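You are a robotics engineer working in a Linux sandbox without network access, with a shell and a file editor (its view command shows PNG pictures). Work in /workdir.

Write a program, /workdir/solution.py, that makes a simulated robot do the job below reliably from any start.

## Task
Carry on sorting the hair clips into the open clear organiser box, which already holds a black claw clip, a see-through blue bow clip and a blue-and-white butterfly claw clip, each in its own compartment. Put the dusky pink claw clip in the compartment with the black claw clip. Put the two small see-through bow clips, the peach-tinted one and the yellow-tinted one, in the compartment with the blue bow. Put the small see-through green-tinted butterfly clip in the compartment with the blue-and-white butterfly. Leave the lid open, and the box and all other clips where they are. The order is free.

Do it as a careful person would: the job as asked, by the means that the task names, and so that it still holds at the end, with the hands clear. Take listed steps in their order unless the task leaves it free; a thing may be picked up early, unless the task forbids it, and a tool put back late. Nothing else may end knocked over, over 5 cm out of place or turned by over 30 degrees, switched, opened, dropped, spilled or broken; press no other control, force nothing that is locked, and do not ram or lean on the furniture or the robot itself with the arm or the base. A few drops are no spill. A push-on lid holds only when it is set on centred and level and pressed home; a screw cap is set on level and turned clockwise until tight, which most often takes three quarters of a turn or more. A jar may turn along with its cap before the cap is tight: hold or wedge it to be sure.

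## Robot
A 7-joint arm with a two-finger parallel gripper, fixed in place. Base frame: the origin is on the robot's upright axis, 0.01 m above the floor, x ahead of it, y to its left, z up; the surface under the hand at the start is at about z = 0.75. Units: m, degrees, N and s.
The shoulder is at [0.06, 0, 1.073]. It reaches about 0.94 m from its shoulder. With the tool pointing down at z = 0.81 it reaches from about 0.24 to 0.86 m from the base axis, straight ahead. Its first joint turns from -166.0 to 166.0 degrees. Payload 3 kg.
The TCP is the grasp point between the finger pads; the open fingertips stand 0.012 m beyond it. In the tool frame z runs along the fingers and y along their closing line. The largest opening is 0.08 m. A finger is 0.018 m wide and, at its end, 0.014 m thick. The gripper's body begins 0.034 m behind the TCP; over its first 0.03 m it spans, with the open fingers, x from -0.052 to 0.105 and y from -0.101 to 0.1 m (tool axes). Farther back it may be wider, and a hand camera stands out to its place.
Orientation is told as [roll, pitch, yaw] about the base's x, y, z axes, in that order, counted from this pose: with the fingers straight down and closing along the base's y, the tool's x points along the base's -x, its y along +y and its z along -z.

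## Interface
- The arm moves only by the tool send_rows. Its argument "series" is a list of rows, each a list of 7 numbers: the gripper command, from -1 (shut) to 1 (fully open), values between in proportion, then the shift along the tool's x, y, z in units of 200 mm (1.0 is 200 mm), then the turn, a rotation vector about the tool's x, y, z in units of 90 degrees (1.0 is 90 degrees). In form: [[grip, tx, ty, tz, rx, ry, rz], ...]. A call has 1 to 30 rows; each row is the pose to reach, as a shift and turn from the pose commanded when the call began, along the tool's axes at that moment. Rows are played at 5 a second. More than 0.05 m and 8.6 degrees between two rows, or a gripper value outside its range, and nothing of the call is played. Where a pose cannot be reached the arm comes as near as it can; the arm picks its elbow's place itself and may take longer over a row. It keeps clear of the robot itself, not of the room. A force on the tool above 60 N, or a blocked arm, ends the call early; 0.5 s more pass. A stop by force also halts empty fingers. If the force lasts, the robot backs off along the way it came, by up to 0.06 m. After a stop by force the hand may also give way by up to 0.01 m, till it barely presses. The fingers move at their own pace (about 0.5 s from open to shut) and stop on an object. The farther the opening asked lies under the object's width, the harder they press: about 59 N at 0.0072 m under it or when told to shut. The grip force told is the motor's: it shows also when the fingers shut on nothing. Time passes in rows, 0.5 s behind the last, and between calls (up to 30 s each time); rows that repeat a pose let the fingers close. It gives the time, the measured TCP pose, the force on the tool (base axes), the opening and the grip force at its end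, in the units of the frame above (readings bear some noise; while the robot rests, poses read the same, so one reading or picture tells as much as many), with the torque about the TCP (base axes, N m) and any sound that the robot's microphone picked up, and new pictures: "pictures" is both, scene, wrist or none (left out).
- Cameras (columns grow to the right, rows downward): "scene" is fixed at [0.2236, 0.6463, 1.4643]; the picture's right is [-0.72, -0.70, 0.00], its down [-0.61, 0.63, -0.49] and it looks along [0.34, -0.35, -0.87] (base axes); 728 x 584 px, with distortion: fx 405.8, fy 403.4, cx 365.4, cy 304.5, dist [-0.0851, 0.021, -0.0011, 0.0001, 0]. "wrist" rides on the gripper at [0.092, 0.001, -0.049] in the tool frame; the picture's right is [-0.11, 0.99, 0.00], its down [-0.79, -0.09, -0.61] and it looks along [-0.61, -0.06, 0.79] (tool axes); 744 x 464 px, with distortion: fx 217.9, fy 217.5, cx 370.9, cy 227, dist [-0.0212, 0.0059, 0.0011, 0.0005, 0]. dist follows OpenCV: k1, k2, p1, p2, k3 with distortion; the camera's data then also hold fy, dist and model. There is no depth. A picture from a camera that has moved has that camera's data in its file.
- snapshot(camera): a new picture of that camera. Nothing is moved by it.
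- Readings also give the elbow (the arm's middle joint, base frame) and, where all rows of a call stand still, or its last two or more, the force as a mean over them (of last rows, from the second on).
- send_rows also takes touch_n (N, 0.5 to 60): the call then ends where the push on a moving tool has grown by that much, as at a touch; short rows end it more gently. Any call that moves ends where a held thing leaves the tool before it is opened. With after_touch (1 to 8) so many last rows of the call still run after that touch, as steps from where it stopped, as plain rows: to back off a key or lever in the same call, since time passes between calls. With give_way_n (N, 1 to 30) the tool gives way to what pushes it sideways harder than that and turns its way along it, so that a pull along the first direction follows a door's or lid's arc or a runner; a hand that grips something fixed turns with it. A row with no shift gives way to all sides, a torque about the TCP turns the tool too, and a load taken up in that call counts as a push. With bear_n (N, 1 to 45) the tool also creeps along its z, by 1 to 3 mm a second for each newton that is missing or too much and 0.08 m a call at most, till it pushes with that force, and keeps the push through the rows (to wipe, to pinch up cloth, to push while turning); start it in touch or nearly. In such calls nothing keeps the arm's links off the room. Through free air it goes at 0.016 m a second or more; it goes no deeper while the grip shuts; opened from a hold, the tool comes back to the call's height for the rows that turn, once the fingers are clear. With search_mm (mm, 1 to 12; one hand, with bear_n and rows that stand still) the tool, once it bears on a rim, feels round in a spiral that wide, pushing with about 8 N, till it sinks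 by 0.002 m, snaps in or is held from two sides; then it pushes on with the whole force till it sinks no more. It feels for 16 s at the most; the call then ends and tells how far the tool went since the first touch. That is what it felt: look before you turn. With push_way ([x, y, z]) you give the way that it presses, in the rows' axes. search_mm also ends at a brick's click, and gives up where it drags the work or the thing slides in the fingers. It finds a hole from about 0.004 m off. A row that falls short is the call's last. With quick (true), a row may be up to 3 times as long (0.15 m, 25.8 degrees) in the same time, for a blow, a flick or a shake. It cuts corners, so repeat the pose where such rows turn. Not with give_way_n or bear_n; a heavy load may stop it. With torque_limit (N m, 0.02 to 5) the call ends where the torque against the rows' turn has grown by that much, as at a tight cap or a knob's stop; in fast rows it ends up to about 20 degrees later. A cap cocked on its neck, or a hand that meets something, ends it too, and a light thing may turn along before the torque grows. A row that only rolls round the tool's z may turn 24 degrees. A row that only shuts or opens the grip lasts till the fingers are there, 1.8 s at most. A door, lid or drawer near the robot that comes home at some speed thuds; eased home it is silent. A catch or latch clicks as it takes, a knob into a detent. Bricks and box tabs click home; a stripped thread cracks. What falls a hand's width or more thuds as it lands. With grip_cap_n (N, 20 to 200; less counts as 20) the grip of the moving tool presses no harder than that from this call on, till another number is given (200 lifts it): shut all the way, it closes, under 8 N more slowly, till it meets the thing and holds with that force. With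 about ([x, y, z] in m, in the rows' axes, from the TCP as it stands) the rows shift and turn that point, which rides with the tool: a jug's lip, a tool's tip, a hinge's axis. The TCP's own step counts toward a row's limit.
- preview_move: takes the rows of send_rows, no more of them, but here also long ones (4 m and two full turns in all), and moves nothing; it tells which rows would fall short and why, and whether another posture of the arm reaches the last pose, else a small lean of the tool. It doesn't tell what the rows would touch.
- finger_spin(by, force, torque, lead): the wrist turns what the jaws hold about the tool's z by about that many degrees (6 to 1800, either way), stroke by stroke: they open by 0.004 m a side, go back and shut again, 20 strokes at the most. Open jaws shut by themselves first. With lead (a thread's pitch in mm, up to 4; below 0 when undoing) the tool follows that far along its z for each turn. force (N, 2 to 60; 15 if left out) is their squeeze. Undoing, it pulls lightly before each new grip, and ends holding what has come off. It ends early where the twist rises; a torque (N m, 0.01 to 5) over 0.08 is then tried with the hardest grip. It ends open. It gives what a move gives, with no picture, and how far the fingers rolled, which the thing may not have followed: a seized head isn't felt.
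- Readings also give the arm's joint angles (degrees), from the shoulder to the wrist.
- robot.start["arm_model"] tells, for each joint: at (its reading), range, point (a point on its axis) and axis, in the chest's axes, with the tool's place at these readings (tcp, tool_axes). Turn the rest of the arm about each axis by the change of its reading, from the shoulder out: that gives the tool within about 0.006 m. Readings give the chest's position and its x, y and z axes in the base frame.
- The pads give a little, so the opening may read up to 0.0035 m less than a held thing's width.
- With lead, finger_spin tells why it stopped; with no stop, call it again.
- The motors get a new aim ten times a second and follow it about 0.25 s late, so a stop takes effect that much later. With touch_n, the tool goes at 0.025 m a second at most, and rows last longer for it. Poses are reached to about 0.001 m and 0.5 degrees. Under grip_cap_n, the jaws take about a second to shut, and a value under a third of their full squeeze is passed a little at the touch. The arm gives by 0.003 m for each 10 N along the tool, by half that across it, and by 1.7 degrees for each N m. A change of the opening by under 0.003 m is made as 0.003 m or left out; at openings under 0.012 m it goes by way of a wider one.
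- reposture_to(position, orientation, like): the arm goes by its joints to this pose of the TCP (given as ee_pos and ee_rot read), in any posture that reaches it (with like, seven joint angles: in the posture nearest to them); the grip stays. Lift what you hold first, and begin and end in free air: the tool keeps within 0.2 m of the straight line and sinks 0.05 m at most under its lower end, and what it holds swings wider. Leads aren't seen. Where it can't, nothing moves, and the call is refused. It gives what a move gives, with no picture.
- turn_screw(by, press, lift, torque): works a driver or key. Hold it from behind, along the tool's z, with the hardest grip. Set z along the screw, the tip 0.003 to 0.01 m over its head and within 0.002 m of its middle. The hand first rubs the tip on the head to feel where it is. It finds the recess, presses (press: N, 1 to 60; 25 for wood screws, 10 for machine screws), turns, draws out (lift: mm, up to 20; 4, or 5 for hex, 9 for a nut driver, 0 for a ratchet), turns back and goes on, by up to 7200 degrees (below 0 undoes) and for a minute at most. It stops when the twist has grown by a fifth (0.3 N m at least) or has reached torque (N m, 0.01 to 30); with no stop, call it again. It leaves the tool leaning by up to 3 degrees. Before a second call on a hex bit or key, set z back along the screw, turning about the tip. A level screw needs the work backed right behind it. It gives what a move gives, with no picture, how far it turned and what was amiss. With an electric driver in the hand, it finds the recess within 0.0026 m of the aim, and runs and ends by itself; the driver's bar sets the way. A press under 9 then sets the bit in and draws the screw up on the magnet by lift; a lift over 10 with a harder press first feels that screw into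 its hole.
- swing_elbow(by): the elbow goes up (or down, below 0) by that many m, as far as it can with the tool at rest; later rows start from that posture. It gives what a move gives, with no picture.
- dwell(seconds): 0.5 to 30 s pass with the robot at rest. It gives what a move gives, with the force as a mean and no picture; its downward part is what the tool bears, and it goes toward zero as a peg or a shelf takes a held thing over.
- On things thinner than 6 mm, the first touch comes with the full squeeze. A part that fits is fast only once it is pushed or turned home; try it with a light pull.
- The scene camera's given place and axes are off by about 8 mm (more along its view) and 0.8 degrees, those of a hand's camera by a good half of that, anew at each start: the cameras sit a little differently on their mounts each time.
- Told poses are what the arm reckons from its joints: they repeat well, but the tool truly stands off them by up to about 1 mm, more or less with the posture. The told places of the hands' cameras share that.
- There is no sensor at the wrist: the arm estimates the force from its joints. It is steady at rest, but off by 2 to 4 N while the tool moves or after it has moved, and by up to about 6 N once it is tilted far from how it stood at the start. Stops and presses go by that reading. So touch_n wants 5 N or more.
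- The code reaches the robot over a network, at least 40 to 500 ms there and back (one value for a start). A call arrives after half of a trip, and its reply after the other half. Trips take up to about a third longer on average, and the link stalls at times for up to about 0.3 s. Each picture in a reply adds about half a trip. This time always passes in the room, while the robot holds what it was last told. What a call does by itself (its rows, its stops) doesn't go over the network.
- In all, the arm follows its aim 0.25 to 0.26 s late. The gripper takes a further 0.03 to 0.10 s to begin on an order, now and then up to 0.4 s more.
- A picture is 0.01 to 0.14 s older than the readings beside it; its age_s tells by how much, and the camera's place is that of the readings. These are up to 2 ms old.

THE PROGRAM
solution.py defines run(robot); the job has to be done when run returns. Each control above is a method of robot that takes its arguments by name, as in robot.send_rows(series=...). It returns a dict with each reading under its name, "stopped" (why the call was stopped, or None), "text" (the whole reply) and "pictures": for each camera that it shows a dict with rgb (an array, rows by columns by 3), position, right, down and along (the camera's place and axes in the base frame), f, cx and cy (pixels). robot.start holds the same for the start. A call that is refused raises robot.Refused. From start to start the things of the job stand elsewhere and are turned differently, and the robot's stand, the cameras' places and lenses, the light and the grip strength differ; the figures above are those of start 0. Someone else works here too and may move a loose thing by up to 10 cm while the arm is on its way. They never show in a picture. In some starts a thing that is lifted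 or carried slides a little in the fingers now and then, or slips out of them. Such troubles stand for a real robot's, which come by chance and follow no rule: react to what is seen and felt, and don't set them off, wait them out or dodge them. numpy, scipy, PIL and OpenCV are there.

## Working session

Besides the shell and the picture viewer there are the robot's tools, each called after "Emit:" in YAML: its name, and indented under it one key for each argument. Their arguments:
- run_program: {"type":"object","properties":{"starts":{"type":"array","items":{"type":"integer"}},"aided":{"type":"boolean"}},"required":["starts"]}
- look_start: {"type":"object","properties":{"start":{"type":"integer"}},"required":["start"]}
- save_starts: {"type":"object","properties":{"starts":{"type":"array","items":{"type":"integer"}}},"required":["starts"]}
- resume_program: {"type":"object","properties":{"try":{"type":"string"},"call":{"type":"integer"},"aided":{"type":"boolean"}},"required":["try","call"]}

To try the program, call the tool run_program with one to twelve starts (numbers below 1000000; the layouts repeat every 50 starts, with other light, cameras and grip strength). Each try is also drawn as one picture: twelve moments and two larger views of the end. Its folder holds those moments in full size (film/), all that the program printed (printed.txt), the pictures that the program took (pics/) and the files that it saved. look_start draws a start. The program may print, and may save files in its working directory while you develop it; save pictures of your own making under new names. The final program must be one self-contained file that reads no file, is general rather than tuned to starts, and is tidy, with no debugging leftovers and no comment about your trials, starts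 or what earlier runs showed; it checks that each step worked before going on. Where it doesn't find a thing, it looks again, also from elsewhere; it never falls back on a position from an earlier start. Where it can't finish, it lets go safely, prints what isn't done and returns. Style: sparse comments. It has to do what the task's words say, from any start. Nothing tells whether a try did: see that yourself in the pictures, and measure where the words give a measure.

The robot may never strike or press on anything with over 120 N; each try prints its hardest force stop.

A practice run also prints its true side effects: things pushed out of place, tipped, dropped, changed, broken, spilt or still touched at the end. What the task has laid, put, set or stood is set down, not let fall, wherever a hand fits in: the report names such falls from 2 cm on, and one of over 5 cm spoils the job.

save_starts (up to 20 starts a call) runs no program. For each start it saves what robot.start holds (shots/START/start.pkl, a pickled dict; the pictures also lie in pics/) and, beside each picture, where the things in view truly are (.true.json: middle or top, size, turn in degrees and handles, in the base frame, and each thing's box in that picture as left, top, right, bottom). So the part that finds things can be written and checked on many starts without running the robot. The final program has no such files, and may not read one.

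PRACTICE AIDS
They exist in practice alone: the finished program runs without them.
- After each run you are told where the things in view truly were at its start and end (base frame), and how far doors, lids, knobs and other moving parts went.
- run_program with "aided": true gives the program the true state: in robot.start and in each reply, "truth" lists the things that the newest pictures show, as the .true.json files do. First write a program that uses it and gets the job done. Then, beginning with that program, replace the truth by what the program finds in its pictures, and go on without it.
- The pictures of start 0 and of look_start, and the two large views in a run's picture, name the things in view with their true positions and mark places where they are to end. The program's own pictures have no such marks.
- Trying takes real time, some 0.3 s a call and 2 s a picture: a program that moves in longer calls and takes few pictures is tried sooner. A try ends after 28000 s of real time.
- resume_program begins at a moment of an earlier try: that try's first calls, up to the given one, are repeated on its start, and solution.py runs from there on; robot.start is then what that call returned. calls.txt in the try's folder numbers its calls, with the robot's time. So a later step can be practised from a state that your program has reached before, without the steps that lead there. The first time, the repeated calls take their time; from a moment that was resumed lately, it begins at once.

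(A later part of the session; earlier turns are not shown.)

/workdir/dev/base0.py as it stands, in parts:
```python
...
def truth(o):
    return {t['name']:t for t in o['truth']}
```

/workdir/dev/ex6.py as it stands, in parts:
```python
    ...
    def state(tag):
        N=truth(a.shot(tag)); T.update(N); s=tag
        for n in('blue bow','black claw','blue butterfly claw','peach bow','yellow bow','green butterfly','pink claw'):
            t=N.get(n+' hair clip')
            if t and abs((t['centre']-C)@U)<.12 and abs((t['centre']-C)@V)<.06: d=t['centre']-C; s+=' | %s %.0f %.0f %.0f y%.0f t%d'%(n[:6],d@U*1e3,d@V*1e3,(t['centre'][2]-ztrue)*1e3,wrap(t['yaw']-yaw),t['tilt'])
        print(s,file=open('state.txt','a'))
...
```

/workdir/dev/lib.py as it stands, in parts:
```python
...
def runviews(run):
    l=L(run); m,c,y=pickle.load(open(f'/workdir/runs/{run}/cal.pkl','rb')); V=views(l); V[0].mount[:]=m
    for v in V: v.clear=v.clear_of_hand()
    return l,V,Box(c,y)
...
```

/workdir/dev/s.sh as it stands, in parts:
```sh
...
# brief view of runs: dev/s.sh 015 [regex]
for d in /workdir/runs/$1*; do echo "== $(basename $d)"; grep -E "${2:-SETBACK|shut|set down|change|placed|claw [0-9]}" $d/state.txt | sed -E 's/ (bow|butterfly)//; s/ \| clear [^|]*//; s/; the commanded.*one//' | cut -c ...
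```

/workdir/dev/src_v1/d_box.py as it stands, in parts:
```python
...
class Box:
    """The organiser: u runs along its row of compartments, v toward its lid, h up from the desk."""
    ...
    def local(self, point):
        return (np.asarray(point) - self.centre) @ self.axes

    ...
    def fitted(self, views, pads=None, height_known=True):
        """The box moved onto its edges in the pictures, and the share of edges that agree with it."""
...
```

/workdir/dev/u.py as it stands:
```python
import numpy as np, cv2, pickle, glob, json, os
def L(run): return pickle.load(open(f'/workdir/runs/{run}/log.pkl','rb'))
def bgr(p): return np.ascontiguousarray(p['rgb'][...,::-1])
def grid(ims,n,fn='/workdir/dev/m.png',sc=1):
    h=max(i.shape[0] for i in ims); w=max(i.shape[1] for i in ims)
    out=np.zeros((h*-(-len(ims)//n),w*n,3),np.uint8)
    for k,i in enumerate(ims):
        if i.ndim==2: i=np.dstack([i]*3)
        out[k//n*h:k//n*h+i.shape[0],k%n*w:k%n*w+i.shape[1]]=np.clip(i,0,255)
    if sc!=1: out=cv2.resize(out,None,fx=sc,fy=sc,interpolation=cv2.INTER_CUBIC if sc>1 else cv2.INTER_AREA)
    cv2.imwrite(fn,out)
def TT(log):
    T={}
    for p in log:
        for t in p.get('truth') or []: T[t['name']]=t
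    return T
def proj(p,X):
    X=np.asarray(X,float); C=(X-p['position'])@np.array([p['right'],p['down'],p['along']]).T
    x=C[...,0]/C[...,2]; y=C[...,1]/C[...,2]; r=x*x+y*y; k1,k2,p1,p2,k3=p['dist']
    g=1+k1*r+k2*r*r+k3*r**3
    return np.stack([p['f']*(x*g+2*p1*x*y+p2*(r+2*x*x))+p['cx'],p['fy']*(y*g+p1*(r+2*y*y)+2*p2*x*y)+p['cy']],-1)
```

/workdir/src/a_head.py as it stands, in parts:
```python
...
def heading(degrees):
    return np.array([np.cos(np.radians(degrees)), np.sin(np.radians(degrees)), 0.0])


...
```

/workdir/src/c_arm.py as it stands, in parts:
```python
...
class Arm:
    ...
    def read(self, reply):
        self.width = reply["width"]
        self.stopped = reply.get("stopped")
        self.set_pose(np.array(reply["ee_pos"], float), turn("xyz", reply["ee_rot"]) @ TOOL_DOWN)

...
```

View /workdir/dev/m.png

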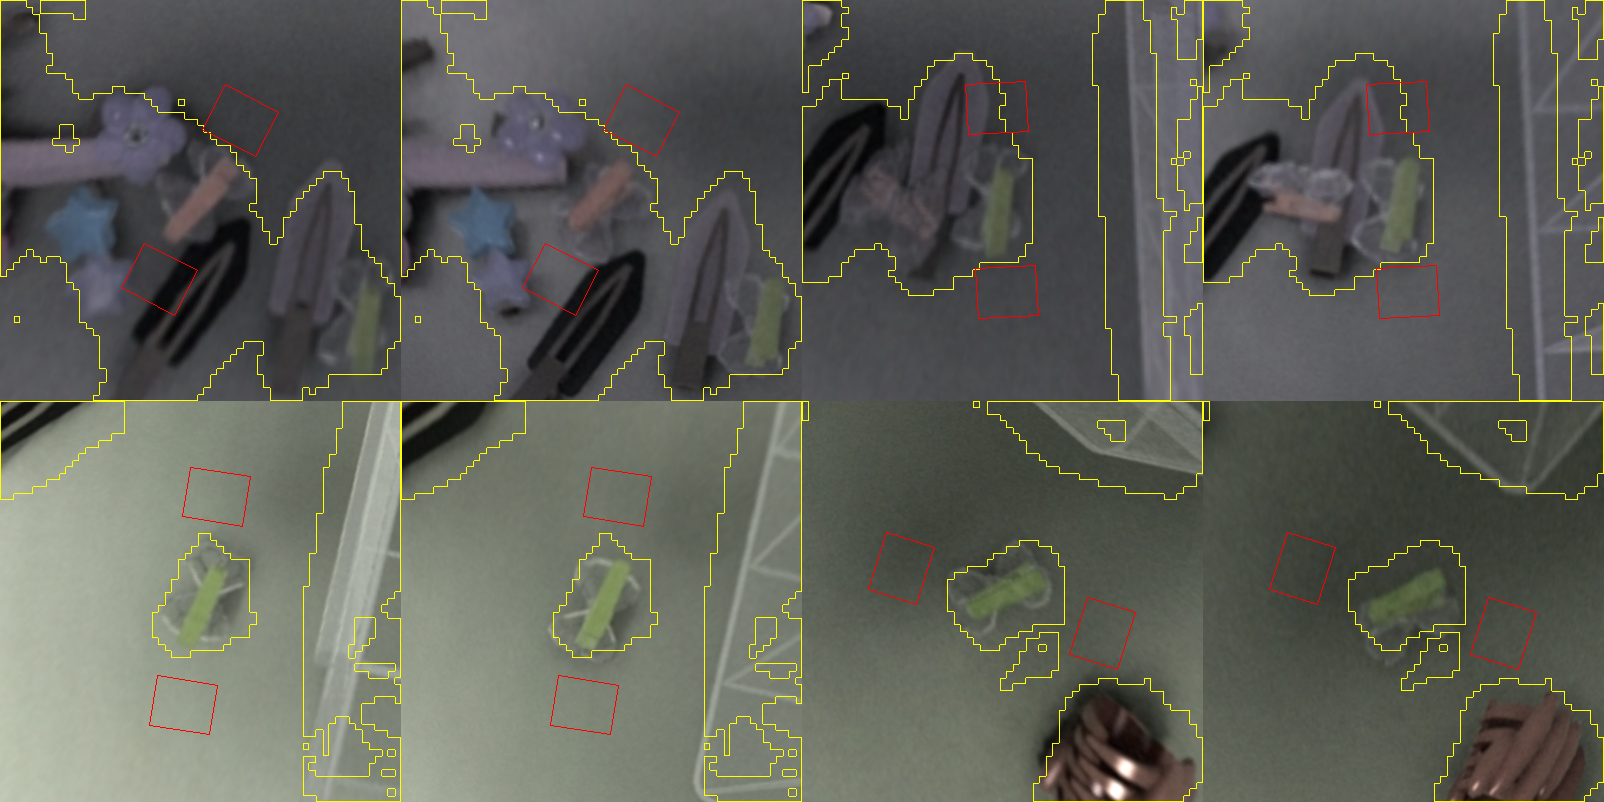

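```bash
cd /workdir
grep -E "refit|lowered|grasp" runs/015_start22/state.txt | sed -E 's/ (bow|butterfly)//; s/stopped in row/r/; s/: the force[^|]*/ F /' | cut -c1-175 | sed -n '2,7p;12,18p'; grep -E '^33[0-3]\.' runs/015_start13/moves.txt | cut -c1-150; grep -E '^ *3[1-6][0-9] ' runs/015_start13/state.txt | cut -c1-150; grep -h 'claw [0-9]' runs/015_*/state.txt | grep -v -e shut | cut -c1-80
```

```text
  69 p19 grasp ((0 45 0 0.0374 True) (20 45 0 0.0294 True))
  89 p21 refit [0.0006 -0.0006 0.0000] -0.3325 0.9444
  95 p21 lowered yellow [-0.0001 -0.0042 0.0200] 0.0235 None | inhand [-0.  1.  8.] y-1 t0 | clear -2 -3 27 y1 t0 | blue  -21 17 10 y-2 t3 | yello -19 -5 24 y179 t0
 106 p26 grasp ((36 135 0 0.0424 True) (36 -45 0 0.0424 True))
 128 p28 refit [-0.0013 -0.0000 0.0000] 0.3603 0.8
 134 p28 lowered peach [-0.0001 -0.0065 0.0294] 0.0286 None | inhand [-2.  0.  8.] y-1 t2 | clear -2 -3 27 y1 t0 | blue  -22 18 15 y-4 t28 | peach -21 -7 34 y-90 t2
 419 p87 grasp ((1 -7 0 0.0339 True) (1 173 0 0.0339 True))
 439 p89 refit [0.0008 -0.0014 0.0000] -0.1363 0.6
 443 p89 lowered green [0.0008 -0.0127 0.0499] 0.0202 r 9 F | inhand [-1.  0.  8.] y0 t177 | clear -3 -2 27 y1 t0 | blue  -24 20 15 y-8 t27 | green 56 -13 54 y1 t177
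 447 p90 lowered green [0.0033 -0.0129 0.0509] 0.0202 r 8 F | inhand [-1.  0.  8.] y-1 t177 | clear -3 -2 27 y1 t0 | blue  -24 20 15 y-8 t27 | green 59 -13 55 y-0 t177
 452 p91 lowered green [-0.0026 -0.0129 0.0384] 0.0202 None | inhand [-1.  0.  7.] y0 t177 | clear -3 -2 27 y1 t0 | blue  -24 20 15 y-8 t27 | green 52 -13 43 y1 t177
 467 p98 grasp ((1 42 0 0.04918 True) (21 42 0 0.04118 True))
 482 p100 refit [-0.0011 0.0001 0.0000] -0.1024 0.5294
330.8 4 [0.6496, 0.3579, 0.8066] 0.05 [1.1, -2.6, -1.5] [42.6, 45.5, -13.1, 92.7, 14.1, 43.2, 14.0] None None
333.3 17 [0.6493, 0.3577, 0.7927] 0.05 [1.7, -0.4, 0.0] [42.6, 47.1, -13.0, 92.1, 13.9, 42.4, 14.3] stopped in row 9: the force on the tool changed by
 311 p63 lead 0.803 True [0.6138 0.5000 0.7761]
 311 p63 lead 0.722 False [0.6858 0.4730 0.7761]
 311 p63 lead 0.6266 False [0.6528 0.3560 0.7761]
 311 p63 lead 0.5097 True [0.5767 0.1683 0.7761]
 311 p63 lead 0.3919 False [0.7807 0.1398 0.7761]
 311 p63 lead 0.2885 False [0.6693 0.2405 0.7761]
 317 p65 match [0.6858 0.4730 0.7761] ((0.2372 gre fl) (0.2042 gre ti) (0.1894 yel fl))
 324 p67 match [0.6528 0.3560 0.7761] ((0.5451 gre fl) (0.4604 gre ti) (0.4228 gre up))
 324 p67 grasp ((111 -22 0 0.0484 False) (131 -22 0 0.0404 False))
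 334 p67 down green butterfly [0.0002 -0.0002 0.0135]
 334 p67 SETBACK the fingers met something on the way down [-0.0615 -0.0905 0.0255]
 340 p69 match [0.6693 0.2405 0.7761] ((0.3708 pea up) (0.3591 pea ti) (0.3029 pea fl))
 347 p71 match [0.6488 0.3571 0.8525] ((0.5332 gre fl) (0.4613 gre ti) (0.4244 gre up))
 347 p71 grasp ((231 -19 0 0.0484 False) (251 -19 0 0.0404 False))
 358 p71 down green butterfly [-0.0006 0.0004 0.0004]
 361 p71 shut green butterfly 0.0306 0.0344 | inhand [ 0. -0.  8.] y12 t177
 312 p62 claw 28 0.05805 0.01937 10 -0.3876
 346 p72 claw 30 0.05843 0.01925 10 -0.3927
 373 p80 claw 30 0.04875 0.01955 10 -0.3836
 451 p100 claw 30 0.05843 0.01933 10 -0.3889
 455 p102 claw 30 0.05917 0.01931 10 -0.315
 460 p104 claw 28 0.0485 0.01985 10 -0.5298
 464 p106 claw 28 0.0583 0.0198 10 -0.3865
 469 p108 claw 30 0.05709 0.01909 10 -0.3402
 474 p110 claw 32 0.0573 0.01978 10 -0.3386
 479 p112 claw 28 0.05689 0.01994 10 -0.4863
 483 p114 claw 26 0.03969 0.01933 9 -0.3354
 826 p222 claw 30 0.05865 0.01939 10 -0.3654
 860 p232 claw 28 0.05858 0.01954 10 -0.376
 942 p262 claw 30 0.05843 0.01939 10 -0.3515
 946 p264 claw 30 0.05917 0.01945 10 -0.3393
 951 p266 claw 30 0.04763 0.02025 10 -0.5173
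 956 p268 claw 30 0.05641 0.02031 10 -0.3853
 960 p270 claw 28 0.05671 0.01933 10 -0.33
 964 p272 claw 30 0.05813 0.01955 10 -0.3128
 969 p274 claw 28 0.05502 0.02031 10 -0.4958
 974 p276 claw 24 0.04143 0.01907 9 -0.2784
1216 p349 claw 28 0.05834 0.01927 10 -0.4165
1220 p351 claw 30 0.05843 0.01925 10 -0.3821
1236 p357 claw 28 0.05805 0.01955 10 -0.4135
1240 p359 claw 30 0.05873 0.01875 10 -0.3706
1251 p363 claw 28 0.05781 0.01934 10 -0.3766
1255 p365 claw 30 0.05821 0.01933 10 -0.3683
1260 p367 claw 30 0.04903 0.01995 10 -0.4526
1265 p369 claw 30 0.05887 0.01931 10 -0.2891
1270 p371 claw 28 0.05506 0.01994 10 -0.3864
1274 p373 claw 30 0.05649 0.01901 10 -0.2984
1279 p375 claw 30 0.05709 0.01949 10 -0.3327
1284 p377 claw 28 0.05365 0.01994 10 -0.4028
1288 p379 claw 24 0.04039 0.01894 9 -0.2708
 409 p81 claw 166 0.0422 0.03405 17 -0.4457
 414 p83 claw 166 0.03667 0.03259 17 -0.4583
 462 p96 claw 116 0.04141 0.03489 17 -0.3597
 467 p98 claw 116 0.03518 0.0323 17 -0.3226
 255 p51 claw 164 0.04121 0.03298 17 -0.3842
 260 p53 claw 164 0.03495 0.03133 17 -0.3969
 422 p81 claw 28 0.05858 0.01964 10 -0.3036
 428 p83 claw 174 0.0396 0.03602 17 -0.3674
 434 p85 claw 168 0.037 0.03326 17 -0.3218
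```

```bash
cd /workdir/dev && cat > t29.py <<'E'
from lib import *
import re
for run in sys.argv[1:]:
    l,V,b=runviews(run); st=open(f'/workdir/runs/{run}/state.txt').read(); m=re.findall(r'box \[(\S+) (\S+) (\S+)\] (\S+) (\S+)',st)[-1]; b=Box(list(map(float,m[:3])),float(m[3])); first=True
    for k,v in enumerate(V):
        t=v.truth.get('clear organiser box')
        if not t: continue
        tb=Box(np.array(t['centre'])+.0028*heading(t['yaw']+90),t['yaw'])
        if first: print(run,'init',np.round((b.local(tb.centre)-[0,0,.0275])*1e3,1),m[4],np.round(v.mount*1e3,1)); first=False
        if v.tag in('put_in','refit_box') and 'lowered' in V[min(k+1,len(V)-1)].tag:
            s='  p%d u%.0f'%(k,b.local(v.tcp)[0]*1e3)+' before %s'%np.round(b.local(tb.centre)[:2]*1e3,1)
            for hk in(False,True):
                f,sh=b.fitted([v],None,hk); s+=' | %s dz %.1f y%.1f sh %.2f'%(np.round(f.local(tb.centre)[:2]*1e3,1),(f.centre-b.centre)[2]*1e3,t['yaw']-f.yaw,sh)
            b=f; print(s)
E
python3 t29.py 015_start22 015_start62 015_start60 015_start0
```

```text
015_start22 init [-1.1 -1.  -0.6] 0.8917 [-0.   1.1  1.9 -4.2  2.1  0.2]
  p20 u-19 before [-1.1 -1. ] | [-1.6 -0.4] dz -0.3 y0.9 sh 0.94 | [-1.8 -0.4] dz 0.0 y0.8 sh 0.94
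  p27 u-18 before [-3.2 -0.6] | [-1.7 -0.7] dz -0.6 y0.7 sh 0.95 | [-1.9 -1. ] dz 0.0 y0.5 sh 0.80
  p88 u55 before [-1.9 -1. ] | [-0.8 -0.1] dz -2.3 y0.6 sh 0.67 | [-2.7  0.9] dz 0.0 y0.7 sh 0.53
  p99 u-95 before [-2.7  0.9] | [-1.2 -0.2] dz -1.8 y0.4 sh 1.00 | [-1.5  0.6] dz 0.0 y0.7 sh 0.47
015_start62 init [ 0.2 -0.4  0.2] 0.7903 [-0.2 -1.6  0.7  0.6  1.1  5.1]
  p22 u-18 before [ 0.2 -0.4] | [0.2 0.3] dz 0.1 y-0.1 sh 0.95 | [0.2 0.3] dz 0.0 y-0.1 sh 0.95
  p71 u57 before [0.2 0.3] | [-0.9  0.1] dz 2.4 y0.2 sh 0.73 | [ 1.2 -0.3] dz 0.0 y-0.4 sh 0.67
  p86 u-95 before [ 1.2 -0.3] | [ 0.3 -0.3] dz 0.6 y-0.2 sh 0.95 | [ 0.5 -0.3] dz 0.0 y-0.3 sh 0.95
015_start60 init [ 0.8 -1.3 -0.1] 0.7661 [ 0.3  3.7 -4.6 -8.5  0.9 -0.8]
  p25 u-19 before [ 0.8 -1.3] | [ 1.  -1.1] dz -0.3 y0.1 sh 1.00 | [ 0.9 -1. ] dz 0.0 y0.1 sh 1.00
  p32 u-18 before [ 0.9 -1. ] | [ 0.9 -1.2] dz -0.6 y0.1 sh 0.86 | [ 0.7 -1. ] dz 0.0 y0.3 sh 0.81
  p45 u56 before [ 0.7 -1. ] | [ 0.1 -1.5] dz 0.6 y-0.1 sh 0.69 | [ 0.5 -1.9] dz 0.0 y0.2 sh 0.67
  p54 u-93 before [ 0.5 -1.9] | [ 0.9 -0.9] dz -0.4 y0.1 sh 0.89 | [ 0.8 -0.9] dz 0.0 y0.1 sh 0.89
015_start0 init [-0.3  0.3  0. ] 0.816 [ 6.8  1.5 -9.6  4.9  9.2  3.6]
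  p19 u-19 before [-0.3  0.3] | [-0.2  0.7] dz -0.8 y-0.4 sh 0.95 | [-0.6  1. ] dz 0.0 y-0.3 sh 0.86
  p29 u-19 before [-0.6  1. ] | [-0.4  0.4] dz -0.3 y-0.4 sh 0.95 | [-0.5  0.4] dz 0.0 y-0.4 sh 1.00
  p46 u56 before [-1.6 -0.5] | [-2.5 -1.8] dz 1.8 y0.3 sh 0.73 | [-0.9 -0.6] dz 0.0 y-0.2 sh 0.67
```

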